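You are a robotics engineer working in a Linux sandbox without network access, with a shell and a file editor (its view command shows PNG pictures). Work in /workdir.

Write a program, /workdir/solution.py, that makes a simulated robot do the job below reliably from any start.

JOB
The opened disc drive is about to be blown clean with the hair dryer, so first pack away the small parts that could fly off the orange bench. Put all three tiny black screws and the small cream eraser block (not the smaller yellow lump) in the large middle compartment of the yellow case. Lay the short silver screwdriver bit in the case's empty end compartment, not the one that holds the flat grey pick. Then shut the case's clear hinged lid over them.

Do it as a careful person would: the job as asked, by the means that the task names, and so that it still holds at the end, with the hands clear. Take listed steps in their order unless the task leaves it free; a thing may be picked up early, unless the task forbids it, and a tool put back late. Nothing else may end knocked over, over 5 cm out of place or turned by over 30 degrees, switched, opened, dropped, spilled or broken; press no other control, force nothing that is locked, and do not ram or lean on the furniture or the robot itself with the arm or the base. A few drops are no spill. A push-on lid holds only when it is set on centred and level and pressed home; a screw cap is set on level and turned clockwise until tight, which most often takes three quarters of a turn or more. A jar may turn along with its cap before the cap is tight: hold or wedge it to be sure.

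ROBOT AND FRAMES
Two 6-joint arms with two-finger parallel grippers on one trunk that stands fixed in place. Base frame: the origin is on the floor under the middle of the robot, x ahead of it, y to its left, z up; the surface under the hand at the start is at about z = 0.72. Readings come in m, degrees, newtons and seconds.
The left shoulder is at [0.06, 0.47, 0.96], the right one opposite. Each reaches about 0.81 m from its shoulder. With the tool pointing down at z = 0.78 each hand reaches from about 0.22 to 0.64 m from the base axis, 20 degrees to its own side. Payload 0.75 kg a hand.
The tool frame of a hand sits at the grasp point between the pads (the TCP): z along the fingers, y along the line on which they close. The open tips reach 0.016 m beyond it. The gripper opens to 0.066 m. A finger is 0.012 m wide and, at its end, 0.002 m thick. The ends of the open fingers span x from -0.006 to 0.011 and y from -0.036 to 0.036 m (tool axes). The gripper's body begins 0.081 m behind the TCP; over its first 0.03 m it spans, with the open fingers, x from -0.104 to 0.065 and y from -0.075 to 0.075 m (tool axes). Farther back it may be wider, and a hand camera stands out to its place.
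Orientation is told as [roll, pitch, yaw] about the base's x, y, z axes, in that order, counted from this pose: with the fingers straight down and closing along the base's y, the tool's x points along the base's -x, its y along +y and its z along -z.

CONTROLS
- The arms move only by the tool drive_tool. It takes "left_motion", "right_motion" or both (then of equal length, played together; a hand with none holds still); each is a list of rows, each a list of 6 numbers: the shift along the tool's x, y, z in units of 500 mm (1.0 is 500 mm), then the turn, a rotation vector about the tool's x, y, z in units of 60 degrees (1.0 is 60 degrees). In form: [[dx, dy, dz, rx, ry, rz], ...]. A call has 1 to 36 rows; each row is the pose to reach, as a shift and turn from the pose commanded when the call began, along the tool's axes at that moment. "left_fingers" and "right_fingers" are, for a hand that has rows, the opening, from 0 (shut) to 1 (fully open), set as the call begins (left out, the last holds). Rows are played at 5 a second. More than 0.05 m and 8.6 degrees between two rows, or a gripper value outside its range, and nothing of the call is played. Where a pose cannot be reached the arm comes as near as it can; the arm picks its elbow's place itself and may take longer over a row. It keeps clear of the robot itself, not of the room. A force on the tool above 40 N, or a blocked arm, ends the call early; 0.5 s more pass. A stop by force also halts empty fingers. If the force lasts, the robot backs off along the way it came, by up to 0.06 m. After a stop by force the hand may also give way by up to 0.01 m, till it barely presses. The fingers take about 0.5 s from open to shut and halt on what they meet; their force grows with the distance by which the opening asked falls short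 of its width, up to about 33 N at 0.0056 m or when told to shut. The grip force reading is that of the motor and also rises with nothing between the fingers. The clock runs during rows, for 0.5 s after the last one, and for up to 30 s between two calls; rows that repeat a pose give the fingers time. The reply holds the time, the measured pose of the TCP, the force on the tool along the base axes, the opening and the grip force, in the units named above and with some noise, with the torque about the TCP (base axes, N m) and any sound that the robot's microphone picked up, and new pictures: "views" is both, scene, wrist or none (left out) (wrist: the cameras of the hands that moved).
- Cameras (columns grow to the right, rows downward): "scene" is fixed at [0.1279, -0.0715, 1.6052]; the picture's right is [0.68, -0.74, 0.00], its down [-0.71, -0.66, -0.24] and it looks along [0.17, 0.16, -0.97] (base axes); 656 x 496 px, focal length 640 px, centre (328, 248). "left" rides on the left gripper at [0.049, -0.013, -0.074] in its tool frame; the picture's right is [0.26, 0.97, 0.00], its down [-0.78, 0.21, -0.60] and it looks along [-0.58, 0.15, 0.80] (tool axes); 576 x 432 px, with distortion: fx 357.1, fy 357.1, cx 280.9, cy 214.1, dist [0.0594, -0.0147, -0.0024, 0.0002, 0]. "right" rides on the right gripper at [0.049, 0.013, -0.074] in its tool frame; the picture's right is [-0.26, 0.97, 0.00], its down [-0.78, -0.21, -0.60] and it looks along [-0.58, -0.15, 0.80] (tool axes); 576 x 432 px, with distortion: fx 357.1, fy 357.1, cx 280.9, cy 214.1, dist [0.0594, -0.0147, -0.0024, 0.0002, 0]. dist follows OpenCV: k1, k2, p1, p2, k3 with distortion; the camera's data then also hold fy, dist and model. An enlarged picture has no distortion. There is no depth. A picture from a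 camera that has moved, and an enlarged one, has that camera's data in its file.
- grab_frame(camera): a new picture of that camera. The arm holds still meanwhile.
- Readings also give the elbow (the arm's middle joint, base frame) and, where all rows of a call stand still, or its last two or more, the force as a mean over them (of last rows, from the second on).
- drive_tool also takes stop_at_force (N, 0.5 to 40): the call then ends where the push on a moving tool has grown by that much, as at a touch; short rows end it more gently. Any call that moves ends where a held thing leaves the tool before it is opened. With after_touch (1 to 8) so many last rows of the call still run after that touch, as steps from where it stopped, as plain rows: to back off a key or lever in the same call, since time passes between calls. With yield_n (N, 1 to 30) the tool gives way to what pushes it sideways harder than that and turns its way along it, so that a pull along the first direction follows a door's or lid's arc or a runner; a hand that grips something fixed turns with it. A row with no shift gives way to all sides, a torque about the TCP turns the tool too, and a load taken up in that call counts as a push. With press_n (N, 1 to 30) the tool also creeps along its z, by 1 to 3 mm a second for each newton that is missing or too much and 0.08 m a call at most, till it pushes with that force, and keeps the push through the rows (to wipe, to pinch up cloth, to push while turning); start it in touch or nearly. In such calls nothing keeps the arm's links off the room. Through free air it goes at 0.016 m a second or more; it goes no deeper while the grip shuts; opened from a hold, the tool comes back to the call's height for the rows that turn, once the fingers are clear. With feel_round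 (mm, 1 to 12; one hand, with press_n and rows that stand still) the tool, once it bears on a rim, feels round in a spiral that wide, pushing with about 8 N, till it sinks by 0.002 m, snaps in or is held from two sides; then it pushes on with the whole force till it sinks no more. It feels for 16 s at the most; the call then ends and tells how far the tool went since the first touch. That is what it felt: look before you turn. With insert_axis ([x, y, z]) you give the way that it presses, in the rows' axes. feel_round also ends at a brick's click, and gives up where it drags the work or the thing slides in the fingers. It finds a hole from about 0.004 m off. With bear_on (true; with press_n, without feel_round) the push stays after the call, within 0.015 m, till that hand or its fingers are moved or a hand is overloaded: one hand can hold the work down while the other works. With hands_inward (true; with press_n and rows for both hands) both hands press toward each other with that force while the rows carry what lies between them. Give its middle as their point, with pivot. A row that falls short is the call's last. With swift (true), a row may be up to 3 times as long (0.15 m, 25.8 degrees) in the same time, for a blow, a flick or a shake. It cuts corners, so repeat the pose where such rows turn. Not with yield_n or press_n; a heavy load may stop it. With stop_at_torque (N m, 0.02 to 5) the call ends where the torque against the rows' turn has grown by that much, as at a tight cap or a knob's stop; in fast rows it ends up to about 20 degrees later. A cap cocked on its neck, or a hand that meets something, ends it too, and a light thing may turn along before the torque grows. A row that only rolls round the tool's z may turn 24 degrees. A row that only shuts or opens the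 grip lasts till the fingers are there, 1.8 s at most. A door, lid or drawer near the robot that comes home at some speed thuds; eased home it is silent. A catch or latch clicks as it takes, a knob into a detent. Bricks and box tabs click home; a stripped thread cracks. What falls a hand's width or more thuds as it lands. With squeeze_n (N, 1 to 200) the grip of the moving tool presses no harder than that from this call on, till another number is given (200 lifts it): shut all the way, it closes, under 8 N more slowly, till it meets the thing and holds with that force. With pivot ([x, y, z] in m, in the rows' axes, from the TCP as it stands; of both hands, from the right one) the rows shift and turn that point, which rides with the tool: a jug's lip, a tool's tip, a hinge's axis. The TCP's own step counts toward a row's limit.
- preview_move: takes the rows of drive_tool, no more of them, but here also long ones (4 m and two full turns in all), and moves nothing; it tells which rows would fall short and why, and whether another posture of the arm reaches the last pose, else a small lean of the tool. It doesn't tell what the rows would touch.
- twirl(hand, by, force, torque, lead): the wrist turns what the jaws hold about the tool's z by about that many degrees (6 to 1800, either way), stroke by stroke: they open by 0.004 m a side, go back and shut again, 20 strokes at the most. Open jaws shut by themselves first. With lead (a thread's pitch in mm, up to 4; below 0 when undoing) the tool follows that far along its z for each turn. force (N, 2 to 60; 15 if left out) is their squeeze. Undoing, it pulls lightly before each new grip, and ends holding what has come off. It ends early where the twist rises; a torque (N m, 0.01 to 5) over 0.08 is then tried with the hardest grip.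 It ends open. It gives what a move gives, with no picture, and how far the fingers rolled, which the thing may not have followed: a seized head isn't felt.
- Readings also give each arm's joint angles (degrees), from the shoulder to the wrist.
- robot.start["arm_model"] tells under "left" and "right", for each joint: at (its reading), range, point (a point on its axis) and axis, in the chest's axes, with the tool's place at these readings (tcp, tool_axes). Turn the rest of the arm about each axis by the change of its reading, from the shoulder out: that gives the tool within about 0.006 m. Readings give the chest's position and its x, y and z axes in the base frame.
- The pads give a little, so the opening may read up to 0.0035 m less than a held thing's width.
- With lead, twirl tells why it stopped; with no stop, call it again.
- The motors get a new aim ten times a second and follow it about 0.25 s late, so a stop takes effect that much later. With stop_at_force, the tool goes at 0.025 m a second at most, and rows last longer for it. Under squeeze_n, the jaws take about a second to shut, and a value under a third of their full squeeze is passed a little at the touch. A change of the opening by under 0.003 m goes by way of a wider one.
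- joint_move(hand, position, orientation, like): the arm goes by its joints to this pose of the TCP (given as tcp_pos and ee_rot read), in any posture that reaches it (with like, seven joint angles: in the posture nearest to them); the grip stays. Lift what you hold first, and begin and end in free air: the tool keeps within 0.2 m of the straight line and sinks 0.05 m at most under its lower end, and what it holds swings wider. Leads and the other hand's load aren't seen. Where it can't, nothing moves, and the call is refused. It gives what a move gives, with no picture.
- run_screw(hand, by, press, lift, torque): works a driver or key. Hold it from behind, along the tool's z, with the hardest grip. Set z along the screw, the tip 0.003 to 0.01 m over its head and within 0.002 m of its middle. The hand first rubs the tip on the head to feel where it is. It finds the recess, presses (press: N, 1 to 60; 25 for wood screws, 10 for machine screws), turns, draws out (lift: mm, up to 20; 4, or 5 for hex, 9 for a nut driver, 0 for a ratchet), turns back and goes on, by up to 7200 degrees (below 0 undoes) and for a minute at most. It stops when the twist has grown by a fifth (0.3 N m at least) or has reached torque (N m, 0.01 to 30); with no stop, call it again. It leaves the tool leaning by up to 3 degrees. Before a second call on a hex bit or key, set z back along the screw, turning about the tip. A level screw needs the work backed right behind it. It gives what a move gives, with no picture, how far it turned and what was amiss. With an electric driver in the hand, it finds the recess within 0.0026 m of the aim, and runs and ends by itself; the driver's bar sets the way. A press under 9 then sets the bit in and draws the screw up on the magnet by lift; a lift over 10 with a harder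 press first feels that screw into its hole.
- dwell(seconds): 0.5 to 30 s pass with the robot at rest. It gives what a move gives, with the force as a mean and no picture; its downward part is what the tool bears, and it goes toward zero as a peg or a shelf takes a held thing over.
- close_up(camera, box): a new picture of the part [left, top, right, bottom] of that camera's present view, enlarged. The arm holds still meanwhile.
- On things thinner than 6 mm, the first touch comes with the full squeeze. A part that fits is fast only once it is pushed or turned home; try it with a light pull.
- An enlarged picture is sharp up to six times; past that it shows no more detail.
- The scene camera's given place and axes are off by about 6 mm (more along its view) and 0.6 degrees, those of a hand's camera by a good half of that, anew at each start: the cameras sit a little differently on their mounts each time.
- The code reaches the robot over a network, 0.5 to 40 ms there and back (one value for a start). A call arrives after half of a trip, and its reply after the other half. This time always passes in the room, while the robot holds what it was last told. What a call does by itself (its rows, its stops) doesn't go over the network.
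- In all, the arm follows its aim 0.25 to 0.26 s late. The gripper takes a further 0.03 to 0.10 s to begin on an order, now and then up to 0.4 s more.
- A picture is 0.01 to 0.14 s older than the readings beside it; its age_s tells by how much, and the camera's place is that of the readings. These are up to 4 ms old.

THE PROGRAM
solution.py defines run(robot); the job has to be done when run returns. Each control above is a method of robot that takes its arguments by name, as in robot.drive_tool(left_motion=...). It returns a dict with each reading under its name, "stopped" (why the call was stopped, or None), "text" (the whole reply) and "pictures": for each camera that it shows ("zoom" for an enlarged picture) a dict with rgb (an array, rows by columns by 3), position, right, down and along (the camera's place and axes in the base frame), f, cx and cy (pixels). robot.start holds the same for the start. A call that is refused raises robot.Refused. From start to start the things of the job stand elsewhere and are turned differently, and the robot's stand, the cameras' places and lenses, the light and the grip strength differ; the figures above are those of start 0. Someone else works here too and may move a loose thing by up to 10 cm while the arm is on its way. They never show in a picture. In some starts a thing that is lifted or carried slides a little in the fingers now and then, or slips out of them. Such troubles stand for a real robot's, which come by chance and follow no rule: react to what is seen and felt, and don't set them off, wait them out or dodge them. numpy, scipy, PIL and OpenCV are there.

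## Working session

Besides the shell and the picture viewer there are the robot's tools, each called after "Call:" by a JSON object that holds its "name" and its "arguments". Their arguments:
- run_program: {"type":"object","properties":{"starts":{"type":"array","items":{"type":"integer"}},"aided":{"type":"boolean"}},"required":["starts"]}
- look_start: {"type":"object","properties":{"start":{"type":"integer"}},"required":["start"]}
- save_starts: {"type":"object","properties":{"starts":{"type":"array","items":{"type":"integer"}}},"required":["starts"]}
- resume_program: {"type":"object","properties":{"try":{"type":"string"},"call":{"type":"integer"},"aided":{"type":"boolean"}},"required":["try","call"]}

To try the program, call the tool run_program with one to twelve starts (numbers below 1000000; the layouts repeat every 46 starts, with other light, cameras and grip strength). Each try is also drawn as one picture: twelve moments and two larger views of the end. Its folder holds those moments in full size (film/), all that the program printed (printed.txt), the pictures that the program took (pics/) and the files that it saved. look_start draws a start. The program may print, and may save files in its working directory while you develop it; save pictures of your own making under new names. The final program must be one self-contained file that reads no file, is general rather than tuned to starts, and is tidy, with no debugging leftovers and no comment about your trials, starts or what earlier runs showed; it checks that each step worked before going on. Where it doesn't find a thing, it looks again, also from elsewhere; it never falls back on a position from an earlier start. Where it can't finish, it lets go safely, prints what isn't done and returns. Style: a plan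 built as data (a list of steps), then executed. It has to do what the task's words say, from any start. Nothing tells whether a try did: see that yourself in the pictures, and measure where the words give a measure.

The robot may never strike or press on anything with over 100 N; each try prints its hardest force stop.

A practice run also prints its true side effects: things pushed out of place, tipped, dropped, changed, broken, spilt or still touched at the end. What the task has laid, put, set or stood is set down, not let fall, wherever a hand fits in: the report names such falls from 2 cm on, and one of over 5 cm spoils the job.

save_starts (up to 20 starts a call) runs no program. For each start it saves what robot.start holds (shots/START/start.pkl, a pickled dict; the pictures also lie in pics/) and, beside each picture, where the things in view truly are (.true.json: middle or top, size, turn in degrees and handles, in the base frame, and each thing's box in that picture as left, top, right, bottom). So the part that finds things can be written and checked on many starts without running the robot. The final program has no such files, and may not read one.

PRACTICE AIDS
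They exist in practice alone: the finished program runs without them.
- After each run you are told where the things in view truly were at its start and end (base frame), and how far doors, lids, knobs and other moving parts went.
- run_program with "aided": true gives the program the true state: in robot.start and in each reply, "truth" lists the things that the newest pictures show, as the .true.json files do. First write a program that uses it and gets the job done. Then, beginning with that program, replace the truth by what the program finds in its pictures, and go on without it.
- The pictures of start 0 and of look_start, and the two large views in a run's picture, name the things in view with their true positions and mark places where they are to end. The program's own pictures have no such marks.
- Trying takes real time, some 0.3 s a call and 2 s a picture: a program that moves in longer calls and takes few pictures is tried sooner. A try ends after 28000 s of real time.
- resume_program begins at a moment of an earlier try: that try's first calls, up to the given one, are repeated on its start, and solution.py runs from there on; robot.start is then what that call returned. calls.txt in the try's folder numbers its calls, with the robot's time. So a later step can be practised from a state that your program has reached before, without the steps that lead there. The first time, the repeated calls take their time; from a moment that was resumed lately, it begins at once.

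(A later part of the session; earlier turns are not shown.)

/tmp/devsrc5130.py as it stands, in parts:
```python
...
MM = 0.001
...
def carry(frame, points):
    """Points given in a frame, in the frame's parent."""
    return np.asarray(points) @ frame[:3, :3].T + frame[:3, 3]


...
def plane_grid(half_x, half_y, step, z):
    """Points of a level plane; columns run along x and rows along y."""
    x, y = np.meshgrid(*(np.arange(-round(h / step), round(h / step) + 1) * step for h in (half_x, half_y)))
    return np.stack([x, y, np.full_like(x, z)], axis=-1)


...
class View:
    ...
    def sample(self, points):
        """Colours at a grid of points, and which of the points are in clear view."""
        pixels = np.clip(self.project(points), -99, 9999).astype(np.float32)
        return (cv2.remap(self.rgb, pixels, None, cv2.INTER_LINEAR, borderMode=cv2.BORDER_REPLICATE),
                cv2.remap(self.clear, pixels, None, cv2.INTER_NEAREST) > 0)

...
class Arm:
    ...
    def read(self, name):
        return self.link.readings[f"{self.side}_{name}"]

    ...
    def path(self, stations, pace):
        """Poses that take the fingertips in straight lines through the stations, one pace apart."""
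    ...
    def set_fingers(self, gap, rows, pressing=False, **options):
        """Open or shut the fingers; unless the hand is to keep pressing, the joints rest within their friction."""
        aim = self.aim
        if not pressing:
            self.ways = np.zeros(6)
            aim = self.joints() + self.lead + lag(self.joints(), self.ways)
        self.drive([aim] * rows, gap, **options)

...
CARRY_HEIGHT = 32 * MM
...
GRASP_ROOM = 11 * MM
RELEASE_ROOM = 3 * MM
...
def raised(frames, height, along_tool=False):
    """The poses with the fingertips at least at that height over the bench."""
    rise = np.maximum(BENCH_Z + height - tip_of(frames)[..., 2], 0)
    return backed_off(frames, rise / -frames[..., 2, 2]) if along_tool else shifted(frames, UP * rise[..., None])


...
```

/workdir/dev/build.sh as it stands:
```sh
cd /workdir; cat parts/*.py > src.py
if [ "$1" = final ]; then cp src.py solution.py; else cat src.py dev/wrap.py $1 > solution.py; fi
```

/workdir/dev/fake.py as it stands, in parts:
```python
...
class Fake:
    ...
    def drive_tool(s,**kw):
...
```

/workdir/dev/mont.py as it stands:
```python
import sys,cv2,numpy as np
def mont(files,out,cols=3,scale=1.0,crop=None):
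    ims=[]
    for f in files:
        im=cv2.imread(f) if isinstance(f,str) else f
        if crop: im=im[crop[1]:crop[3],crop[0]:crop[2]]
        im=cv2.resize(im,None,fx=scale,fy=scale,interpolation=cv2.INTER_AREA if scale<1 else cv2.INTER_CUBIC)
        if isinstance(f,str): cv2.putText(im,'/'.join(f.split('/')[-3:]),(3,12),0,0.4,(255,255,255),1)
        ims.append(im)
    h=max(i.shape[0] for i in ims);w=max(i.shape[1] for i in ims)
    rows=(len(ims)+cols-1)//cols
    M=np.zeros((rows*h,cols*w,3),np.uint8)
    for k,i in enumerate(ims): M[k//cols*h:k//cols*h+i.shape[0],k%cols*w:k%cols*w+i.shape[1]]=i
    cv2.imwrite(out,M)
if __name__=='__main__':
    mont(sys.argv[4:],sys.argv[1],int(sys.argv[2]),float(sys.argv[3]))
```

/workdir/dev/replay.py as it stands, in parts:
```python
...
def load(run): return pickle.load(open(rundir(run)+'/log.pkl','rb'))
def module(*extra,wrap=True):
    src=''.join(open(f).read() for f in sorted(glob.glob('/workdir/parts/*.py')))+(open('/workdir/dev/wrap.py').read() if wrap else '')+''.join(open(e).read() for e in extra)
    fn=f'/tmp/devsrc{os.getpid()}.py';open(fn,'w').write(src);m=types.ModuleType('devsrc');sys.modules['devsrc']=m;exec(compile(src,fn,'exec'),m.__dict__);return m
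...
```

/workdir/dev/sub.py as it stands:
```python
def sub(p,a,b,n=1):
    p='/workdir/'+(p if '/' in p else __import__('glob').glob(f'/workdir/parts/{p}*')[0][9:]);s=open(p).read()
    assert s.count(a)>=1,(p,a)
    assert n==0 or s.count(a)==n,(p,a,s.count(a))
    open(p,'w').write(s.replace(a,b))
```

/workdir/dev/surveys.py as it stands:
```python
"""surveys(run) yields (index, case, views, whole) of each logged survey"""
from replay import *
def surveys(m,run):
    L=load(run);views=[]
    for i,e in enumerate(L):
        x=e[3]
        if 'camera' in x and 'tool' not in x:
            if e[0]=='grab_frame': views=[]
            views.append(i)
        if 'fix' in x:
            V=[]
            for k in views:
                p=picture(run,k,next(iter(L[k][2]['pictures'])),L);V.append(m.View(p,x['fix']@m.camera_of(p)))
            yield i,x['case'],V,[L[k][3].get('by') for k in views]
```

Call:
{"name": "run_program", "arguments": {"starts": [52,53,54,55]}}

```text
start 52: the program ran to its end; ended at 356 s after 231 calls; force stops 0; side effects: none; picture: runs/020_start52/film.png
truly, at the start (base frame, m): laptop screw middle [0.512, 0.123, 0.723], turned 157.0 degrees; screw case middle well top [0.475, -0.072, 0.723], turned -90.0 degrees; laptop screw middle [0.402, 0.103, 0.723], turned -42.0 degrees; laptop screw middle [0.423, -0.329, 0.723], turned -136.0 degrees; eraser middle [0.51, 0.074, 0.723], turned -66.0 degrees; driver bit middle [0.32, 0.119, 0.723], turned 34.0 degrees; screw case near well top [0.433, -0.072, 0.723], turned -90.0 degrees; clear case lid middle [0.48, -0.126, 0.774], turned to 110.0 degrees (shut 0.0, open 180.0); hair dryer cord middle [0.593, -0.253, 0.726]; screw case middle [0.48, -0.07, 0.729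], turned -90.0 degrees; prying pick middle [0.524, -0.055, 0.724], turned -90.0 degrees; mains tester middle [0.723, -0.211, 0.727], turned 5.0 degrees; flat screwdriver middle [0.765, -0.221, 0.729], turned 12.0 degrees; test lead middle [0.607, 0.325, 0.73]; red meter plug middle [0.651, 0.316, 0.758], turned -102.0 degrees; rosin lump middle [0.692, -0.443, 0.744], turned -90.0 degrees
truly, at the end (base frame, m): laptop screw middle [0.488, -0.051, 0.726], turned 102.0 degrees; screw case middle well top [0.473, -0.069, 0.723], turned -90.0 degrees; laptop screw middle [0.482, -0.085, 0.726], turned -86.0 degrees; eraser middle [0.467, -0.088, 0.726], turned -178.0 degrees; driver bit middle [0.433, -0.078, 0.726], turned 90.0 degrees; screw case near well top [0.431, -0.069, 0.723], turned -90.0 degrees; clear case lid middle [0.478, -0.068, 0.739], turned to -0.0 degrees (shut 0.0, open 180.0); floor fan vanes middle [0.284, -0.664, 0.99], turned to 0.0 degrees (shut 0.0, open 180.0); network plug middle [0.603, 0.356, 0.724], turned -137.0 degrees; test lead middle [0.607, 0.325, 0.73]; hair dryer cord middle [0.593, -0.253, 0.726]; phone plug middle [0.62, 0.518, 0.726], turned 98.0 degrees; red meter plug middle [0.651, 0.316, 0.758], turned -102.0 degrees
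truly, parts that move: clear case lid turns from 0 (shut) to 180 (open) degrees: 110 at the start, -0 to 112.3 on the way, -0 at the end; near memory clip turns from 0 (shut) to 4 (open) degrees: 0 at the start, 0 to 0 on the way, 0 at the end; black laptop lid turns from 0 (shut) to 125 (open) degrees: -0 at the start, -0 to -0 on the way, -0 at the end; far memory clip turns from 0 (shut) to 4 (open) degrees: 0 at the start, 0 to 0 on the way, 0 at the end; laser sled slides from 0 (shut) to 16 (open) mm: 0 at the start, 0 to 0 on the way, 0 at the end; zero knob turns from -90 (shut) to 90 (open) degrees: -0 at the start, -0 to -0 on the way, -0 at the end; silver laptop lid turns from 0 (shut) to 130 (open) degrees: -0 at the start, -0 to -0 on the way, -0 at the end; range dial turns from 0 (shut) to 330 (open) degrees: -0 at the start, -0 to -0 on the way, -0 at the end
The screws, the eraser and the bit are packed and the lid is shut.

start 53: the program ran to its end; ended at 412 s after 223 calls; force stops 0; side effects: none; picture: runs/020_start53/film.png
truly, at the start (base frame, m): screw case middle well top [0.375, -0.072, 0.723], turned -90.0 degrees; laptop screw middle [0.389, -0.146, 0.723], turned 170.0 degrees; eraser middle [0.33, 0.111, 0.723], turned 138.0 degrees; driver bit middle [0.28, 0.155, 0.723], turned 159.0 degrees; screw case near well top [0.333, -0.072, 0.723], turned -90.0 degrees; clear case lid middle [0.38, -0.126, 0.774], turned to 110.0 degrees (shut 0.0, open 180.0); prying pick middle [0.424, -0.055, 0.724], turned -90.0 degrees; screw case middle [0.38, -0.07, 0.729], turned -90.0 degrees; test lead middle [0.507, 0.325, 0.73]; network plug middle [0.503, 0.356, 0.724], turned -137.0 degrees; hair dryer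 cord middle [0.493, -0.253, 0.726]; zero knob middle [0.604, 0.308, 0.755], turned to -0.0 degrees (shut -90.0, open 90.0); range dial middle [0.587, 0.352, 0.756], turned to -0.0 degrees (shut 0.0, open 330.0); near memory clip middle [0.617, -0.038, 0.748], turned to 0.0 degrees (shut 0.0, open 4.0); laser sled middle [0.685, 0.085, 0.76], slid to 0.0 (shut 0.0, open 0.016); black meter plug middle [0.568, 0.396, 0.758], turned -102.0 degrees
truly, at the end (base frame, m): laptop screw middle [0.39, -0.087, 0.726], turned -57.0 degrees; screw case middle well top [0.373, -0.067, 0.723], turned -89.0 degrees; laptop screw middle [0.379, -0.047, 0.726], turned 18.0 degrees; laptop screw middle [0.391, -0.047, 0.726], turned -116.0 degrees; eraser middle [0.367, -0.088, 0.726], turned 2.0 degrees; driver bit middle [0.333, -0.066, 0.726], turned 91.0 degrees; screw case near well top [0.332, -0.068, 0.723], turned -89.0 degrees; clear case lid middle [0.378, -0.067, 0.739], turned to -0.0 degrees (shut 0.0, open 180.0); network plug middle [0.503, 0.356, 0.724], turned -137.0 degrees; test lead middle [0.507, 0.325, 0.73]; hair dryer cord middle [0.493, -0.253, 0.726]; red meter plug middle [0.551, 0.316, 0.758], turned -102.0 degrees; black meter plug middle [0.568, 0.396, 0.758], turned -102.0 degrees; white network cable middle [0.548, 0.482, 0.736]; white usb lead middle [0.551, 0.479, 0.734]; range dial middle [0.587, 0.352, 0.756], turned to -0.0 degrees (shut 0.0, open 330.0)
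truly, parts that move: clear case lid turns from 0 (shut) to 180 (open) degrees: 110 at the start, -0 to 110.4 on the way, -0 at the end; zero knob turns from -90 (shut) to 90 (open) degrees: -0 at the start, -0 to -0 on the way, -0 at the end; range dial turns from 0 (shut) to 330 (open) degrees: -0 at the start, -0 to -0 on the way, -0 at the end; near memory clip turns from 0 (shut) to 4 (open) degrees: 0 at the start, 0 to 0 on the way, 0 at the end; laser sled slides from 0 (shut) to 16 (open) mm: 0 at the start, 0 to 0 on the way, 0 at the end; black laptop lid turns from 0 (shut) to 125 (open) degrees: -0 at the start, -0 to -0 on the way, -0 at the end; far memory clip turns from 0 (shut) to 4 (open) degrees: 0 at the start, 0 to 0 on the way, 0 at the end; drive spindle turns from 0 (shut) to 360 (open) degrees: -0 at the start, -0 to -0 on the way, -0 at the end
The screws, the eraser and the bit are packed and the lid is shut.

start 54: the program ran to its end; ended at 353 s after 226 calls; force stops 0; side effects: none; picture: runs/020_start54/film.png
truly, at the start (base frame, m): laptop screw middle [0.459, 0.055, 0.723], turned 11.0 degrees; screw case middle well top [0.475, -0.072, 0.723], turned -90.0 degrees; laptop screw middle [0.391, 0.188, 0.723], turned 22.0 degrees; laptop screw middle [0.473, -0.151, 0.723], turned 68.0 degrees; eraser middle [0.509, 0.108, 0.723], turned -162.0 degrees; driver bit middle [0.371, -0.003, 0.723], turned -22.0 degrees; screw case near well top [0.433, -0.072, 0.723], turned -90.0 degrees; clear case lid middle [0.48, -0.126, 0.774], turned to 110.0 degrees (shut 0.0, open 180.0); screw case middle [0.48, -0.07, 0.729], turned -90.0 degrees; prying pick middle [0.524, -0.055, 0.724], turned -90.0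 degrees; test lead middle [0.607, 0.325, 0.73]; hair dryer cord middle [0.593, -0.253, 0.726]; red meter plug middle [0.651, 0.316, 0.758], turned -102.0 degrees; network plug middle [0.603, 0.356, 0.724], turned -137.0 degrees; zero knob middle [0.704, 0.308, 0.755], turned to -0.0 degrees (shut -90.0, open 90.0); range dial middle [0.687, 0.352, 0.756], turned to -0.0 degrees (shut 0.0, open 330.0)
truly, at the end (base frame, m): laptop screw middle [0.477, -0.053, 0.726], turned 90.0 degrees; screw case middle well top [0.469, -0.071, 0.723], turned -90.0 degrees; laptop screw middle [0.49, -0.065, 0.725], turned -44.0 degrees; eraser middle [0.464, -0.091, 0.726], turned -178.0 degrees; driver bit middle [0.434, -0.069, 0.726], turned 90.0 degrees; screw case near well top [0.427, -0.071, 0.723], turned -90.0 degrees; clear case lid middle [0.474, -0.07, 0.739], turned to -0.0 degrees (shut 0.0, open 180.0); floor fan vanes middle [0.283, -0.664, 0.99], turned to 0.0 degrees (shut 0.0, open 180.0); network plug middle [0.603, 0.356, 0.724], turned -137.0 degrees; hair dryer cord middle [0.593, -0.253, 0.726]; test lead middle [0.607, 0.325, 0.73]
truly, parts that move: clear case lid turns from 0 (shut) to 180 (open) degrees: 110 at the start, -0 to 110.1 on the way, -0 at the end; zero knob turns from -90 (shut) to 90 (open) degrees: -0 at the start, -0 to -0 on the way, -0 at the end; range dial turns from 0 (shut) to 330 (open) degrees: -0 at the start, -0 to -0 on the way, -0 at the end; near memory clip turns from 0 (shut) to 4 (open) degrees: 0 at the start, 0 to 0 on the way, 0 at the end; black laptop lid turns from 0 (shut) to 125 (open) degrees: -0 at the start, -0 to -0 on the way, -0 at the end; far memory clip turns from 0 (shut) to 4 (open) degrees: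 0 at the start, 0 to 0 on the way, 0 at the end; laser sled slides from 0 (shut) to 16 (open) mm: 0 at the start, 0 to 0 on the way, 0 at the end; floor fan vanes turns from 0 (shut) to 180 (open) degrees: 0 at the start, 0 to 0 on the way, 0 at the end
The screws, the eraser and the bit are packed and the lid is shut.

start 55: the program ran to its end; ended at 345 s after 228 calls; force stops 0; side effects: none; picture: runs/020_start55/film.png
truly, at the start (base frame, m): screw case middle well top [0.457, 0.002, 0.723], turned -45.0 degrees; eraser middle [0.401, 0.066, 0.723], turned -51.0 degrees; driver bit middle [0.238, 0.115, 0.723], turned 154.0 degrees; screw case near well top [0.428, -0.027, 0.723], turned -45.0 degrees; clear case lid middle [0.499, -0.033, 0.774], turned to 110.0 degrees (shut 0.0, open 180.0); prying pick middle [0.48, 0.048, 0.724], turned -45.0 degrees; screw case middle [0.46, 0.007, 0.729], turned -45.0 degrees; near memory clip middle [0.604, 0.198, 0.748], turned to 0.0 degrees (shut 0.0, open 4.0); memory module middle [0.623, 0.227, 0.746], turned -40.0 degrees; opened laptop middle [0.612, 0.231, 0.74], turned -40.0 degrees; black laptop lid middle [0.611, 0.23, 0.723], turned to -0.0 degrees (shut 0.0, open 125.0); red meter plug middle [0.307, 0.401, 0.758], turned -57.0 degrees; drive spindle middle [0.602, 0.324, 0.76], turned to -0.0 degrees (shut 0.0, open 360.0); disc drive middle [0.603, 0.323, 0.758], turned -56.0 degrees; disc tray middle [0.593, 0.339, 0.756], slid to 0.0 (shut 0.0, open 0.095); test lead middle [0.27, 0.377, 0.73]
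truly, at the end (base frame, m): screw case middle well top [0.457, 0.004, 0.723], turned -44.0 degrees; eraser middle [0.465, -0.014, 0.726], turned -134.0 degrees; driver bit middle [0.427, -0.024, 0.726], turned -45.0 degrees; screw case near well top [0.428, -0.026, 0.723], turned -44.0 degrees; clear case lid middle [0.46, 0.008, 0.739], turned to -0.0 degrees (shut 0.0, open 180.0); red meter plug middle [0.307, 0.401, 0.758], turned -57.0 degrees; black meter plug middle [0.263, 0.47, 0.758], turned -57.0 degrees; range dial middle [0.307, 0.452, 0.756], turned to -0.0 degrees (shut 0.0, open 330.0); zero knob middle [0.351, 0.433, 0.755], turned to -0.0 degrees (shut -90.0, open 90.0); test lead middle [0.313, 0.475, 0.748]; test lead middle [0.27, 0.377, 0.73]; network plug middle [0.245, 0.395, 0.724], turned -92.0 degrees; multimeter middle [0.34, 0.471, 0.737], turned -57.0 degrees; white usb lead middle [0.192, 0.516, 0.734]; white network cable middle [0.187, 0.516, 0.736]; charger cable middle [0.157, 0.552, 0.726]
truly, parts that move: clear case lid turns from 0 (shut) to 180 (open) degrees: 110 at the start, -0 to 110.3 on the way, -0 at the end; near memory clip turns from 0 (shut) to 4 (open) degrees: 0 at the start, 0 to 0 on the way, 0 at the end; black laptop lid turns from 0 (shut) to 125 (open) degrees: -0 at the start, -0 to -0 on the way, -0 at the end; drive spindle turns from 0 (shut) to 360 (open) degrees: -0 at the start, -0 to -0 on the way, -0 at the end; disc tray slides from 0 (shut) to 95 (open) mm: 0 at the start, 0 to 0 on the way, 0 at the end; range dial turns from 0 (shut) to 330 (open) degrees: -0 at the start, -0 to -0 on the way, -0 at the end; zero knob turns from -90 (shut) to 90 (open) degrees: -0 at the start, -0 to -0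 on the way, -0 at the end; far memory clip turns from 0 (shut) to 4 (open) degrees: 0 at the start, 0 to 0 on the way, 0 at the end
The screws, the eraser and the bit are packed and the lid is shut.
```

```bash
cd /workdir && cat dev/t_in.py dev/show.py; for s in 52 53 54 55; do echo == $s; grep -v "cal \|!!" runs/020_start$s/dev.txt | cut -c1-170 | grep "survey\|TROUBLE\|handlook"; done; ls runs/020_start52 runs/020_start52/film
```

```text
import sys;sys.path.insert(0,'/workdir/dev')
from replay import *
from surveys import surveys
from mont import mont
m=module();ims=[]
for run in sorted(glob.glob('/workdir/runs/'+sys.argv[1])):
    L=load(run);last=None;V=[(i,case,views[1]) for i,case,views,by in surveys(m,run)]
    V+=[(i,e[3]['case'],view(m,run,i,L)) for i,e in enumerate(L) if e[3].get('by')=='look_from_hand' and 'tool' in e[3] and m.norm(e[3]['points'].mean(0)-e[3]['case'][:3,3])<.001][:int(sys.argv[2])]
    for i,case,v in V:
        ps=m.parts_inside(v,case);key=[(p.kind.name,p.packed) for p in ps]
        if key==last and 'tool' not in L[i][3]: continue
        last=key
        im=np.ascontiguousarray(v.sample(m.carry(case,m.plane_grid(.066,.04,.00033,.0065)))[0][::-1,:,::-1].astype(np.uint8))
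        for p in ps:
            u=m.carry(m.invert(case),p.centre);c=(int((u[0]+.066)/.00033),int((.04-u[1])/.00033));cv2.circle(im,c,16,(255,0,0),1);cv2.putText(im,'%s%.2f'%(p.kind.name[0],p.doubt-1),(c[0]-15,c[1]-18),0,.4,(255,255,255))
        cv2.putText(im,f'{os.path.basename(run)} {i}',(3,12),0,.45,(0,0,255));ims.append(im)
mont(ims,'/workdir/view/a.png',4,1);print(len(ims))
"""show.py run cols scale  idx|by ... : montage of the program's pictures with projected fingertips and case rim"""
import sys;sys.path.insert(0,'/workdir/dev')
from replay import *
from mont import mont
m=module()
def draw(run,i,L,marks=True):
    v=view(m,run,i,L);x=L[i][3];im=np.ascontiguousarray(v.rgb[...,::-1].astype(np.uint8))
    def dots(P,c):
        for u in v.project(P):
            if np.abs(u).max()<5000: cv2.circle(im,tuple(int(round(a)) for a in u),2,c,-1)
    if marks and 'tool' in x:
        dots(m.carry(x['tool'],[[.008,s*x['gap']/2,.0163] for s in (1,-1)]),(0,255,0))
        if x.get('case') is not None: dots(m.carry(x['case'],m.RIM_MIDDLES),(255,0,0))
    if marks and 'centre' in x: dots([x['centre']+np.array([np.cos(x['yaw']),np.sin(x['yaw']),0])*d for d in ((0,) if x['kind']=='screw' else (-.02,0,.02))],(255,255,0))
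    cv2.putText(im,f"{os.path.basename(rundir(run))[4:]} {i} {x.get('by')}",(4,22),0,0.75,(255,255,255),2);return im
if __name__=='__main__':
    ims=[]
    for run in sorted(glob.glob('/workdir/runs/'+sys.argv[1])):
        L=load(run)
        for a in sys.argv[4:]:
            ims+=[draw(run,i,L,not os.environ.get('RAW')) for i in ([int(a)] if a.isdigit() else [i for i,e in enumerate(L) if e[3].get('by')==a and 'camera' in e[3]])]
    mont(ims,'/workdir/view/a.png',int(sys.argv[2]),float(sys.argv[3]));print(len(ims))
== 52
14 survey [478.43 -73.39] -0.2 lid 111 s(420,-331|0.18) s(401,100|0.18) s(511,119|0.18) e(509,71|0.06) b(319,117|0.02)
77 survey [478.43 -73.39] -0.2 lid 111 s(420,-331|0.17) s(281,96|0.36) s(401,100|0.18) e(509,71|0.06) b(319,117|0.02) s+(8,17|1.21)
115 survey [478.32 -71.69] 0.0 lid 111 s(401,100|0.18) e(509,71|0.06) b(319,117|0.02) s+(8,16|1.21) s+(10,26|1.27)
149 survey [478.4  -71.61] 0.0 lid 111 s(484,-442|0.36) e(509,71|0.05) b(319,117|0.01) s+(3,-17|1.20) s+(8,16|1.22) s+(9,26|1.26)
181 survey [477.95 -71.6 ] -0.1 lid 111 s(281,97|0.37) b(319,117|0.01) s+(4,-17|1.10) s+(8,16|1.21) s+(10,27|1.24) e+(-10,-20|1.00)
210 survey [475.91 -71.65] -0.3 lid 113 s(281,96|0.38) s+(5,-17|1.18) s+(9,16|1.22) s+(10,27|1.24) e+(-8,-20|1.00)
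212   handlook right [475.91 -71.65] s(281,96|0.38) s+(5,-17|1.18) s+(9,16|1.22) s+(10,27|1.24) e+(-8,-20|1.00) s?(-44,-29|1.19) b+(-45,-10|1.05)
231 survey [476.42 -70.98] -0.3 lid 3 s+(5,-17|1.21) s+(9,16|1.25) s+(9,27|1.29)
== 53
9 survey [379.1  -76.72] -0.1 lid 109 s(387,-151|0.27) e(330,103|0.04) b(281,147|0.01)
71 survey [379.72 -72.98] 0.8 lid 110 e(330,103|0.04) b(281,147|0.01) s+(13,18|1.25)
73   handlook left [379.72 -72.98] e(330,103|0.04) b(281,147|0.01) s+(13,18|1.25) s(355,-10|0.27)
101 survey [379.72 -73.02] 0.8 lid 110 e(330,103|0.04) b(281,147|0.01) s+(12,18|1.24) s+(0,18|1.23)
103   handlook left [379.72 -73.02] e(330,103|0.04) b(281,147|0.01) s+(12,18|1.24) s+(0,18|1.23)
105   handlook left [379.72 -73.02] e(330,103|0.04) b(281,147|0.01) s+(12,18|1.24) s+(0,18|1.23)
108   handlook right [379.72 -73.02] e(330,103|0.04) b(281,147|0.01) s+(12,18|1.24) s+(0,18|1.23)
111   handlook left [450.   0.] e(330,103|0.04) b(281,147|0.01) s+(12,18|1.24) s+(0,18|1.23)
114   handlook right [ 450. -150.] e(330,103|0.04) b(281,147|0.01) s+(12,18|1.24) s+(0,18|1.23)
117   handlook left [300.   0.] e(330,103|0.04) b(281,147|0.01) s+(12,18|1.24) s+(0,18|1.23)
119   handlook left [ 300. -150.] e(330,103|0.04) b(281,147|0.01) s+(12,18|1.24) s+(0,18|1.23)
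121   handlook left [450. 150.] e(330,103|0.04) b(281,147|0.01) s+(12,18|1.24) s+(0,18|1.23)
123   handlook left [300. 150.] e(330,103|0.04) b(281,147|0.01) s+(12,18|1.24) s+(0,18|1.23) s(325,180|0.20)
152 survey [379.73 -73.04] 0.8 lid 110 e(330,103|0.04) b(281,147|0.01) s+(9,-20|1.21) s+(12,18|1.25) s+(0,19|1.24)
182 survey [379.68 -73.04] 0.8 lid 110 b(281,147|0.01) s+(9,-20|1.22) s+(12,18|1.24) s+(0,19|1.25)
184   handlook left [379.68 -73.04] b(281,147|0.01) s+(9,-20|1.22) s+(12,18|1.24) s+(0,19|1.25) e+(-12,-23|1.05)
209 survey [377.47 -72.82] 1.3 lid 110 s+(10,-20|1.26) s+(12,18|1.22) s+(0,18|1.23) b+(-44,0|1.11)
223 survey [377.65 -72.41] 1.2 lid 3 s+(12,18|1.29) b+(-44,0|1.00)
== 54
13 survey [494.94 -74.81] -0.2 lid 110 s(487,-156|0.23) s(473,50|0.22) s(406,184|0.19) b(386,-6|0.02) e(524,103|0.13)
77 survey [495.14 -74.46] -0.2 lid 110 s(487,-156|0.22) s(473,50|0.22) b(386,-6|0.02) e(524,103|0.13) s+(10,3|1.24)
113 survey [495.18 -74.45] -0.2 lid 110 s(487,-156|0.22) b(386,-6|0.02) e(524,103|0.13) s+(9,3|1.24) s+(0,16|1.20)
148 survey [495.16 -74.43] -0.2 lid 110 b(386,-6|0.02) e(524,103|0.13) s+(4,-10|1.21) s+(8,3|1.23) s+(0,16|1.20)
178 survey [494.46 -74.46] -0.3 lid 110 b(386,-6|0.02) s+(4,-10|1.21) s+(9,2|1.20) s+(0,16|1.22) e+(-12,-25|1.19)
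207 survey [488.42 -74.52] -0.3 lid 110 s+(8,-9|1.28) s+(14,3|1.20) s+(2,16|1.21) b+(-38,0|1.04) e+(-12,-25|1.29)
226 survey [488.7  -74.27] -0.3 lid 2 s+(14,3|1.23) s+(2,16|1.26) b+(-38,0|1.05)
== 55
13 survey [472.08   2.02] 44.8 lid 109 s(561,-145|0.20) s(299,-25|0.21) s(358,158|0.24) b(678,-334|0.17) e(413,61|0.07) b(250,110|0.02)
78 survey [471.49   2.74] 44.6 lid 109 s(299,-25|0.22) s(358,158|0.25) b(678,-334|0.17) e(413,61|0.07) b(250,110|0.02) s+(8,18|1.20)
117 survey [471.5    2.74] 44.6 lid 109 s(358,158|0.25) b(678,-334|0.17) e(413,61|0.07) b(250,110|0.02) s+(-1,16|1.22) s+(8,18|1.20)
150 survey [471.5    2.74] 44.6 lid 109 b(678,-334|0.17) e(413,61|0.07) b(250,110|0.02) s+(10,-28|1.28) s+(-2,16|1.21) s+(8,18|1.21)
179 survey [470.34   1.34] 44.4 lid 109 b(678,-334|0.17) b(250,110|0.02) s+(11,-28|1.27) s+(-1,16|1.21) s+(9,18|1.22) e+(-14,-19|1.34)
210 survey [471.2    2.45] 45.6 lid 109 b(678,-334|0.17) s+(10,-28|1.26) s+(-2,16|1.22) s+(8,18|1.21) e+(-14,-19|1.32) b+(-45,1|1.01)
228 survey [471.63   3.1 ] 45.5 lid 1 b(678,-334|0.17) e+(-11,-19|1.05) b+(-45,1|1.01)
runs/020_start52:
calls.txt
dev.txt
film
film.png
log.pkl
pics
printed.txt
solution.py

runs/020_start52/film:
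00_0s.png
01_27s.png
02_49s.png
03_76s.png
04_94s.png
05_117s.png
06_149s.png
07_180s.png
08_221s.png
09_265s.png
10_318s.png
11_356s.png
```

View /workdir/runs/020_start55/film.png

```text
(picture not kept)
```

```bash
cd /workdir && cat > dev/end.py <<'E'
"""end.py glob [cols]: the case in the last two surveys (before and after the lid)"""
import sys;sys.path.insert(0,'/workdir/dev')
from replay import *
from surveys import surveys
from mont import mont
m=module();ims=[]
for run in sorted(glob.glob('/workdir/runs/'+sys.argv[1])):
    V=[(i,case,views[1]) for i,case,views,by in surveys(m,run)]
    for i,case,v in (V[-2:] if os.environ.get('BOTH') else V[-2:-1]):
        im=np.ascontiguousarray(v.sample(m.carry(case,m.plane_grid(.072,.045,.0004,.0065)))[0][::-1,:,::-1].astype(np.uint8))
        cv2.putText(im,f'{os.path.basename(run)} {i}',(3,12),0,.45,(255,255,255));ims.append(im)
mont(ims,'/workdir/view/a.png',int(sys.argv[2]) if sys.argv[2:] else 4,1);print(len(ims))
E
BOTH=1 python dev/end.py '020*'; grep -v "cal \|!!\|survey" runs/020_start54/dev.txt | cut -c1-150
```

```text
8
43 grip screw [406.38 184.63] left [285.   0.   0.] t 1.0
46   seen screw [ 4.17 -0.87] 0.0 up 0.89
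51   touch [0.29 0.2  1.41]
56   holds 0.0011 z 33
59   case off [ 1.1   0.39 -0.03] 0.7
61   holds 0.0011 z 25
62   glide [11.33 17.41 13.5 ] err [0.94 0.11 0.17]
64   glide [11.33 17.41 32.  ] err [ 0.33 -0.36 -1.6 ]
77 grip screw [473.38  50.63] right [165.  30.   0.] t 1.4
80   seen screw [ 1.05 -1.  ] 0.0 up 0.94
84   touch [0.16 0.48 1.21]
90   holds 0.0011 z 30
94   case off [ 0.5  -0.22 -0.33] -0.1
97   holds 0.0011 z 27
98   glide [ 0.52 20.03  7.81] err [0.53 1.67 2.42]
100   glide [ 0.52 20.03 32.  ] err [ 0.03  1.46 -1.52]
113 grip screw [ 487.  -156.5] right [90. 20.  0.] t 1.3
116   seen screw [0.62 0.1 ] 0.0 up 0.85
120   touch [1.25 1.07 0.86]
126   holds 0.0011 z 33
131   case off [-0.44 -0.55 -0.56] -0.1
132   holds 0.0011 z 26
133   glide [ 10.25 -18.99   7.4 ] err [-0.08  1.59  2.04]
135   glide [ 10.25 -18.99  32.  ] err [ 0.34  1.14 -0.27]
148 grip eraser [524.58 103.54] left [90. 20.  0.] t 1.0
151   seen eraser [3.01 1.15] 0.6  
156   touch [ 0.99 -0.1   2.04]
158   holds 0.0255 z 33
160   case off [ 1.03  0.41 -0.75] 0.1
162   holds 0.0255 z 23
163   glide [-12.23 -20.91  17.65] err [-0.7  -1.15 -1.11]
165   glide [-12.23 -20.91  32.  ] err [-0.64 -0.12  0.05]
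178 grip bit [386.62  -6.96] right [180.   0.   5.] t 1.8
181   seen bit [ 0.46 -0.58] -0.7  
185   touch [1.49 0.57 0.84]
187   holds 0.0057 z 31
190   case off [-0.64  0.    1.08] 0.3
191   holds 0.0057 z 23
192   glide [-47.15  -1.3   11.39] err [0.22 2.19 1.74]
194   glide [-47.15  -1.3   32.  ] err [-0.57 -2.14 -1.67]
207 lid right [-0.97  0.26  0.    0.    0.   -1.  ] t 1.0
211   glide [ 0. 21. 19.] err [0.98 0.87 1.25]
212   glide [ 0. 21. 45.] err [2.22 1.69 0.21]
```

View /workdir/view/a.png

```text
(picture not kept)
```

```bash
cd /workdir && cat dev/calls.py && python dev/calls.py 020_start54 186 197 | cut -c1-220; grep -v "cal \|!!\|survey" runs/020_start52/dev.txt | grep -A12 "grip bit"| cut -c1-150; python dev/show.py 020_start54 2 1 181 190
```

```text
"""calls.py run from to : brief list of calls"""
import sys;sys.path.insert(0,'/workdir/dev')
from replay import *
np.set_printoptions(precision=1,suppress=True,linewidth=200)
L=load(sys.argv[1])
for i in range(int(sys.argv[2]),min(len(L),int(sys.argv[3])+1)):
    n,kw,r,x=L[i]
    s=x.get('side')
    if n=='drive_tool':
        s='left' if 'left_motion' in kw else 'right'
        print(i,s[0],len(kw[s+'_motion']),{k:round(v,3) for k,v in kw.items() if 'motion' not in k},x.get('by'),'tip',(x['tip']-[0,0,.72])*1000 if 'tip' in x else None,'err',x.get('err'),'tcp',np.array(r[s+'_tcp_pos'])*1000,'F',np.array(r[s+'_force']),'gap',round(r[s+'_finger_gap']*1000,1),r[s+'_finger_force'],r['stopped'] or '',r.get('heard') or '')
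    else: print(i,n,x.get('by'))
186 r 6 {'squeeze_n': 18, 'right_fingers': 0.0} None tip None err None tcp [374.9  -4.7 739.8] F [-6.2 -9.2  8.7] gap 5.7 15.0  
187 r 10 {} move/lift tip [385.8  -7.8  31.4] err [-0.2  2.2 -0.6] tcp [371.3  -6.1 770. ] F [12.3 16.6 -9.1] gap 5.7 15.3  
188 r 24 {} move/carry_over tip [447.8 -18.1  33.3] err [-0.5  1.1  1.3] tcp [430.3  -9.5 771.6] F [-17.8 -21.2   2.2] gap 5.7 15.1  
189 r 8 {} move/carry_over tip [449.4 -76.8  31.9] err [ 1.4 -1.6 -0.1] tcp [432.4 -68.6 770. ] F [17.  16.4 -5.8] gap 5.7 14.9  
190 close_up sight_case
191 r 6 {} move/lay tip [446.8 -75.4  22.6] err [-0.5  0.2 -1.2] tcp [429.9 -67.4 760.8] F [-2.7 -3.3  5. ] gap 5.7 15.2  
192 r 7 {} glide/g tip [447.5 -73.3  13.1] err [0.2 2.2 1.7] tcp [430.7 -65.6 751.3] F [-2.4 -2.3  4.1] gap 5.7 15.4  
193 r 4 {'right_fingers': 0.152} None tip None err None tcp [431.2 -65.6 751.6] F [ 2.1  1.2 -3. ] gap 9.5 0.2  
194 r 9 {} glide/g tip [446.7 -77.7  30.3] err [-0.6 -2.1 -1.7] tcp [429.7 -69.5 768.4] F [ 3.3  2.8 -8.8] gap 9.5 0.0  
195 r 9 {} move/travel tip [446.  -78.2 138.2] err [-0.7 -0.5  3.2] tcp [427.6 -69.2 876.2] F [10.  10.7 -4.4] gap 9.5 0.0  
196 r 15 {'right_fingers': 1.0} move/travel tip [ 276.8 -398.   242.9] err [-0.2  2.  -1.1] tcp [ 261.8 -385.7  979.1] F [10.8  4.8  0.6] gap 66.1 0.1  
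197 grab_frame survey
181 grip bit [319.63 117.67] right [  0. -25.   5.] t 1.8
184   seen bit [3.92 1.86] -0.4  
187   touch [0.53 0.62 4.34]
189   holds 0.0056 z 29
192   case off [ 0.2  -1.16  0.01] -1.0
193   holds 0.0056 z 26
194   glide [-46.28  -0.52  12.01] err [-0.35 -0.6  -0.16]
196   glide [-46.28  -0.52  32.  ] err [-0.93 -0.65 -1.35]
212   handlook right [475.91 -71.65] s(281,96|0.38) s+(5,-17|1.18) s+(9,16|1.22) s+(10,27|1.24) e+(-8,-20|1.00) s?(-44,-29|1.19) b+(-45,-10|1.05)
212 lid right [-0.5  -0.86 -0.09  0.04  0.08 -1.  ] t 0.8
216   glide [-0.   21.   19.48] err [ 1.25 -0.14  2.95]
217   glide [-0. 21. 45.] err [ 0.29 -0.55 -1.86]
2
```

View /workdir/view/a.png

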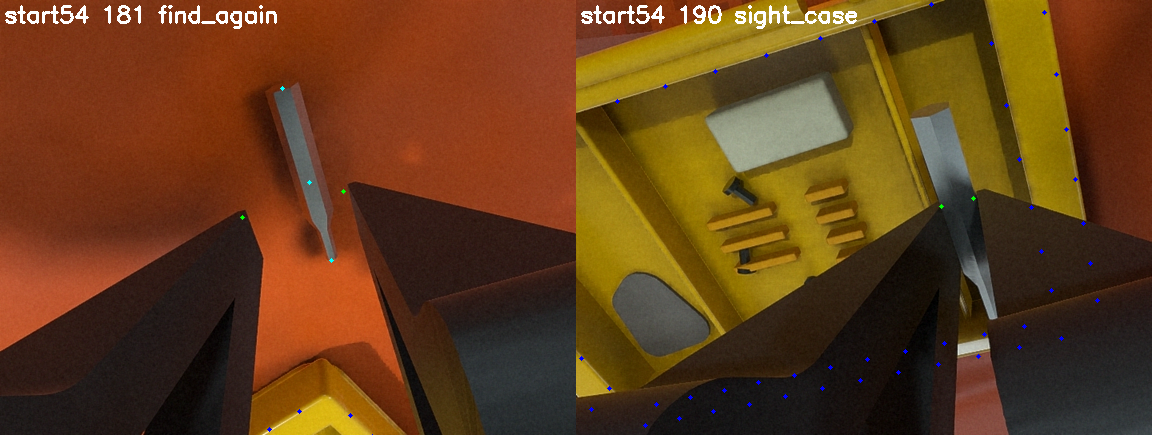

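```bash
cd /workdir && sed -n 186,198p runs/020_start54/calls.txt | cut -c1-160; cat > solution.py <<'E'
import numpy as np
def run(robot):
    def where(r, tag):
        t = {x['name']: x.get('centre', x.get('top')) for x in (r['truth']['things'] if isinstance(r['truth'], dict) else r['truth'])}
        print(tag, r['clock'], r['right_finger_gap'], r['right_finger_force'], t.get('screw case near well'), t.get('driver bit'))
    def f(g, n=1, **k): return robot.drive_tool(right_motion=[[0]*6]*n, views='both', **({} if g is None else dict(right_fingers=g/66)), **k)
    where(f(None), 'still')
    where(f(10), 'open10')
    where(f(10), 'same')
E
```

```text
186 298.6 s drive_tool
187 301.2 s drive_tool
188 306.6 s drive_tool
189 308.8 s drive_tool
190 308.8 s close_up
191 310.6 s drive_tool
192 312.6 s drive_tool
193 314.4 s drive_tool
194 316.8 s drive_tool
195 319.1 s drive_tool
196 322.6 s drive_tool
197 322.7 s grab_frame
198 322.7 s close_up
```

Call:
{"name": "resume_program", "arguments": {"try": "020_start54", "call": 192, "aided": true}}

```text
start 54: the program ran to its end; ended at 315 s after 3 calls; force stops 0; side effects: screw case is still touched; picture: runs/021_start54/film.png
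truly, at the start (base frame, m): laptop screw middle [0.459, 0.055, 0.723], turned 11.0 degrees; screw case middle well top [0.475, -0.072, 0.723], turned -90.0 degrees; laptop screw middle [0.391, 0.188, 0.723], turned 22.0 degrees; laptop screw middle [0.473, -0.151, 0.723], turned 68.0 degrees; eraser middle [0.509, 0.108, 0.723], turned -162.0 degrees; driver bit middle [0.371, -0.003, 0.723], turned -22.0 degrees; screw case near well top [0.433, -0.072, 0.723], turned -90.0 degrees; clear case lid middle [0.48, -0.126, 0.774], turned to 110.0 degrees (shut 0.0, open 180.0); screw case middle [0.48, -0.07, 0.729], turned -90.0 degrees; prying pick middle [0.524, -0.055, 0.724], turned -90.0 degrees; test lead middle [0.607, 0.325, 0.73]; hair dryer cord middle [0.593, -0.253, 0.726]; red meter plug middle [0.651, 0.316, 0.758], turned -102.0 degrees; network plug middle [0.603, 0.356, 0.724], turned -137.0 degrees; zero knob middle [0.704, 0.308, 0.755], turned to -0.0 degrees (shut -90.0, open 90.0); range dial middle [0.687, 0.352, 0.756], turned to -0.0 degrees (shut 0.0, open 330.0)
truly, at the end (base frame, m): laptop screw middle [0.477, -0.053, 0.726], turned 90.0 degrees; screw case middle well top [0.47, -0.072, 0.723], turned -90.0 degrees; laptop screw middle [0.49, -0.066, 0.725], turned -57.0 degrees; laptop screw middle [0.483, -0.08, 0.725], turned 35.0 degrees; eraser middle [0.465, -0.092, 0.726], turned -178.0 degrees; driver bit middle [0.421, -0.07, 0.726], turned 90.0 degrees; screw case near well top [0.428, -0.072, 0.723], turned -90.0 degrees; clear case lid middle [0.475, -0.126, 0.774], turned to 110.1 degrees (shut 0.0, open 180.0); screw case middle [0.475, -0.07, 0.729], turned -90.0 degrees; prying pick middle [0.521, -0.055, 0.724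], turned -90.0 degrees; hair dryer cord middle [0.593, -0.253, 0.726]; near memory clip middle [0.717, -0.038, 0.748], turned to 0.0 degrees (shut 0.0, open 4.0); mains tester middle [0.722, -0.211, 0.727], turned 5.0 degrees; black laptop lid middle [0.745, -0.019, 0.723], turned to -0.0 degrees (shut 0.0, open 125.0); opened laptop middle [0.746, -0.019, 0.74], turned -85.0 degrees; flat screwdriver middle [0.765, -0.221, 0.729], turned 11.0 degrees
truly, parts that move: clear case lid turns from 0 (shut) to 180 (open) degrees: 110 at the start, 110 to 110.1 on the way, 110.1 at the end; zero knob turns from -90 (shut) to 90 (open) degrees: -0 at the start, -0 to -0 on the way, -0 at the end; range dial turns from 0 (shut) to 330 (open) degrees: -0 at the start, -0 to -0 on the way, -0 at the end; near memory clip turns from 0 (shut) to 4 (open) degrees: 0 at the start, 0 to 0 on the way, 0 at the end; black laptop lid turns from 0 (shut) to 125 (open) degrees: -0 at the start, -0 to -0 on the way, -0 at the end; far memory clip turns from 0 (shut) to 4 (open) degrees: 0 at the start, 0 to 0 on the way, 0 at the end; laser sled slides from 0 (shut) to 16 (open) mm: 0 at the start, 0 to 0 on the way, 0 at the end
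still 313.3 0.0057 14.7 [0.433, -0.071, 0.723] [0.432, -0.069, 0.735]
open10 314.6 0.0137 1.6 [0.429, -0.072, 0.723] [0.422, -0.07, 0.726]
same 315.4 0.0091 0.1 [0.428, -0.072, 0.723] [0.421, -0.07, 0.726]
```

```bash
cd /workdir && cat > dev/t_open.py <<'E'
import sys;sys.path.insert(0,'/workdir/dev')
from replay import *
from collections import defaultdict
D=defaultdict(list)
for run in sorted(glob.glob('/workdir/runs/'+sys.argv[1])):
    try: L=load(run)
    except Exception: continue
    last=L[0][2]
    for n,kw,r,x in L[1:]:
        if n=='drive_tool':
            s='left' if 'left_motion' in kw else 'right'
            if s+'_fingers' in kw and 'by' not in x and kw[s+'_fingers']>0:
                D[(round(last[s+'_finger_gap']*1000),round(kw[s+'_fingers']*66,1),len(kw[s+'_motion']))].append(round(r['clock']-last['clock']-.2*len(kw[s+'_motion'])-.5,1))
        if 'left_finger_gap' in r: last=r
for k in sorted(D): print(k,len(D[k]),sorted(set(D[k])))
E
python dev/t_open.py '020*'
cat > solution.py <<'E'
import numpy as np
def run(robot):
    last=[robot.start]
    def f(g, n=1, **k):
        r=robot.drive_tool(left_motion=[[0]*6]*n, left_fingers=g/66, **k); d=r['clock']-last[0]['clock']; last[0]=r
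        return (g, round(r['left_finger_gap']*1000,1), round(d,1))
    for base in (0, 6, 12):
        out=[]
        for d in (2,3,4,5,6,7,8):
            f(base+15,2); b=f(base,4); out.append((b[1],)+f(base+d))
        print(base,*out)
E
```

```text
(1, 7.5, 4) 12 [-0.0, 0.1, 0.5, 0.7]
(5, 10.0, 4) 1 [0.6]
(6, 10.0, 4) 3 [0.0, 0.1, 0.5]
(15, 1.4, 3) 3 [-0.0, 0.1]
(16, 1.4, 3) 9 [-0.0, 0.1, 0.5, 0.6]
(25, 29.0, 4) 2 [0.0, 0.1]
(26, 29.0, 4) 2 [0.0, 0.1]
(66, 37.0, 21) 1 [6.3]
```

Call:
{"name": "resume_program", "arguments": {"try": "020_start54", "call": 192, "aided": true}}

```text
start 54: the program ran to its end; ended at 395 s after 63 calls; force stops 0; side effects: driver bit is still touched; screw case is still touched; picture: runs/022_start54/film.png
truly, at the start (base frame, m): laptop screw middle [0.459, 0.055, 0.723], turned 11.0 degrees; screw case middle well top [0.475, -0.072, 0.723], turned -90.0 degrees; laptop screw middle [0.391, 0.188, 0.723], turned 22.0 degrees; laptop screw middle [0.473, -0.151, 0.723], turned 68.0 degrees; eraser middle [0.509, 0.108, 0.723], turned -162.0 degrees; driver bit middle [0.371, -0.003, 0.723], turned -22.0 degrees; screw case near well top [0.433, -0.072, 0.723], turned -90.0 degrees; clear case lid middle [0.48, -0.126, 0.774], turned to 110.0 degrees (shut 0.0, open 180.0); screw case middle [0.48, -0.07, 0.729], turned -90.0 degrees; prying pick middle [0.524, -0.055, 0.724], turned -90.0 degrees; test lead middle [0.607, 0.325, 0.73]; hair dryer cord middle [0.593, -0.253, 0.726]; red meter plug middle [0.651, 0.316, 0.758], turned -102.0 degrees; network plug middle [0.603, 0.356, 0.724], turned -137.0 degrees; zero knob middle [0.704, 0.308, 0.755], turned to -0.0 degrees (shut -90.0, open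 90.0); range dial middle [0.687, 0.352, 0.756], turned to -0.0 degrees (shut 0.0, open 330.0)
truly, at the end (base frame, m): screw case middle well top [0.474, -0.071, 0.723], turned -90.0 degrees; laptop screw middle [0.492, -0.065, 0.725], turned 177.0 degrees; laptop screw middle [0.484, -0.08, 0.725], turned 50.0 degrees; eraser middle [0.468, -0.092, 0.726], turned -178.0 degrees; driver bit middle [0.431, -0.071, 0.73], turned 90.0 degrees; screw case near well top [0.432, -0.071, 0.723], turned -90.0 degrees; clear case lid middle [0.479, -0.126, 0.773], turned to 110.8 degrees (shut 0.0, open 180.0); screw case middle [0.479, -0.07, 0.729], turned -90.0 degrees; prying pick middle [0.523, -0.055, 0.724], turned -90.0 degrees; hair dryer cord middle [0.593, -0.253, 0.726]; near memory clip middle [0.717, -0.038, 0.748], turned to 0.0 degrees (shut 0.0, open 4.0); mains tester middle [0.722, -0.211, 0.727], turned 5.0 degrees; black laptop lid middle [0.745, -0.019, 0.723], turned to -0.0 degrees (shut 0.0, open 125.0); flat screwdriver middle [0.765, -0.221, 0.729], turned 11.0 degrees; opened laptop middle [0.746, -0.019, 0.74], turned -85.0 degrees; memory module middle [0.751, -0.03, 0.746], turned -85.0 degrees
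truly, parts that move: clear case lid turns from 0 (shut) to 180 (open) degrees: 110 at the start, 110 to 110.8 on the way, 110.8 at the end; zero knob turns from -90 (shut) to 90 (open) degrees: -0 at the start, -0 to -0 on the way, -0 at the end; range dial turns from 0 (shut) to 330 (open) degrees: -0 at the start, -0 to -0 on the way, -0 at the end; near memory clip turns from 0 (shut) to 4 (open) degrees: 0 at the start, 0 to 0 on the way, 0 at the end; black laptop lid turns from 0 (shut) to 125 (open) degrees: -0 at the start, -0 to -0 on the way, -0 at the end
0 (0.0, 2, 1.9, 1.0) (0.0, 3, 1.9, 1.5) (0.0, 4, 5.7, 1.4) (0.0, 5, 6.1, 0.9) (0.0, 6, 6.1, 0.9) (0.0, 7, 6.1, 0.9) (0.0, 8, 8.0, 1.0)
6 (6.1, 8, 8.0, 1.3) (6.8, 9, 9.1, 1.3) (6.5, 10, 9.1, 1.2) (6.5, 11, 11.4, 0.9) (6.8, 12, 11.8, 0.7) (6.5, 13, 13.3, 0.7) (6.8, 14, 13.7, 1.0)
12 (11.8, 14, 13.7, 1.3) (11.8, 15, 14.8, 1.3) (11.8, 16, 16.0, 1.0) (11.8, 17, 16.7, 0.9) (11.8, 18, 17.9, 0.9) (11.8, 19, 18.6, 0.9) (11.8, 20, 19.8, 0.9)
```

```bash
cd /workdir && python - <<'E'
import sys; sys.path.insert(0,'dev')
from sub import sub
sub('50','''    def holds_something(self):''','''    def let_go(self):
        """Open by the least step that the fingers take directly, without swinging wider first."""
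        self.set_fingers(self.read("finger_gap") + 5 * MM, 4)

    def holds_something(self):''')
sub('70','arm.set_fingers(grip.width + RELEASE_ROOM, 4)','arm.let_go()')
sub('70','arm.set_fingers(width + GRASP_ROOM / 2, 4)','arm.let_go()')
sub('70','''        width = arm.read("finger_gap")
''','')
sub('70','[raised(grasp, CARRY_HEIGHT, True)], width)','[raised(grasp, CARRY_HEIGHT, True)], arm.read("finger_gap"))')
sub('60','RELEASE_ROOM = 3 * MM','RELEASE_ROOM = 3.5 * MM')
E
bash dev/build.sh; cat dev/spot.py | head -20; python dev/spot.py 020_start55:13:678:-334:60 020_start52:77:281:96:30 020_start52:149:484:-442:30 020_start53:9:355:-10:30 020_start53:9:325:180:30
```

```text
"""spot.py run:idx:x:y[:half] ... plan view of the scene survey round a point"""
import sys;sys.path.insert(0,'/workdir/dev')
from replay import *
from surveys import surveys
from mont import mont
m=module();ims=[]
for a in sys.argv[1:]:
    run,idx,x,y,*h=a.split(':');h=float(h[0])/1000 if h else .06
    for i,case,views,by in surveys(m,run):
        if i==int(idx):
            k=3 if int(run[:3])>=13 else 2
            g=m.carry(m.on_bench((float(x)/1000,float(y)/1000)),m.plane_grid(h,h,h/200,.0035))
            rgb=np.zeros(g.shape,np.float32)
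            for v in views[k:]:
                r,c=v.sample(g);rgb[c]=r[c]
            im=np.ascontiguousarray(rgb[::-1,:,::-1].astype(np.uint8));cv2.putText(im,a,(3,14),0,.5,(255,255,255));ims.append(im)
mont(ims,'/workdir/view/a.png',4,1)
```

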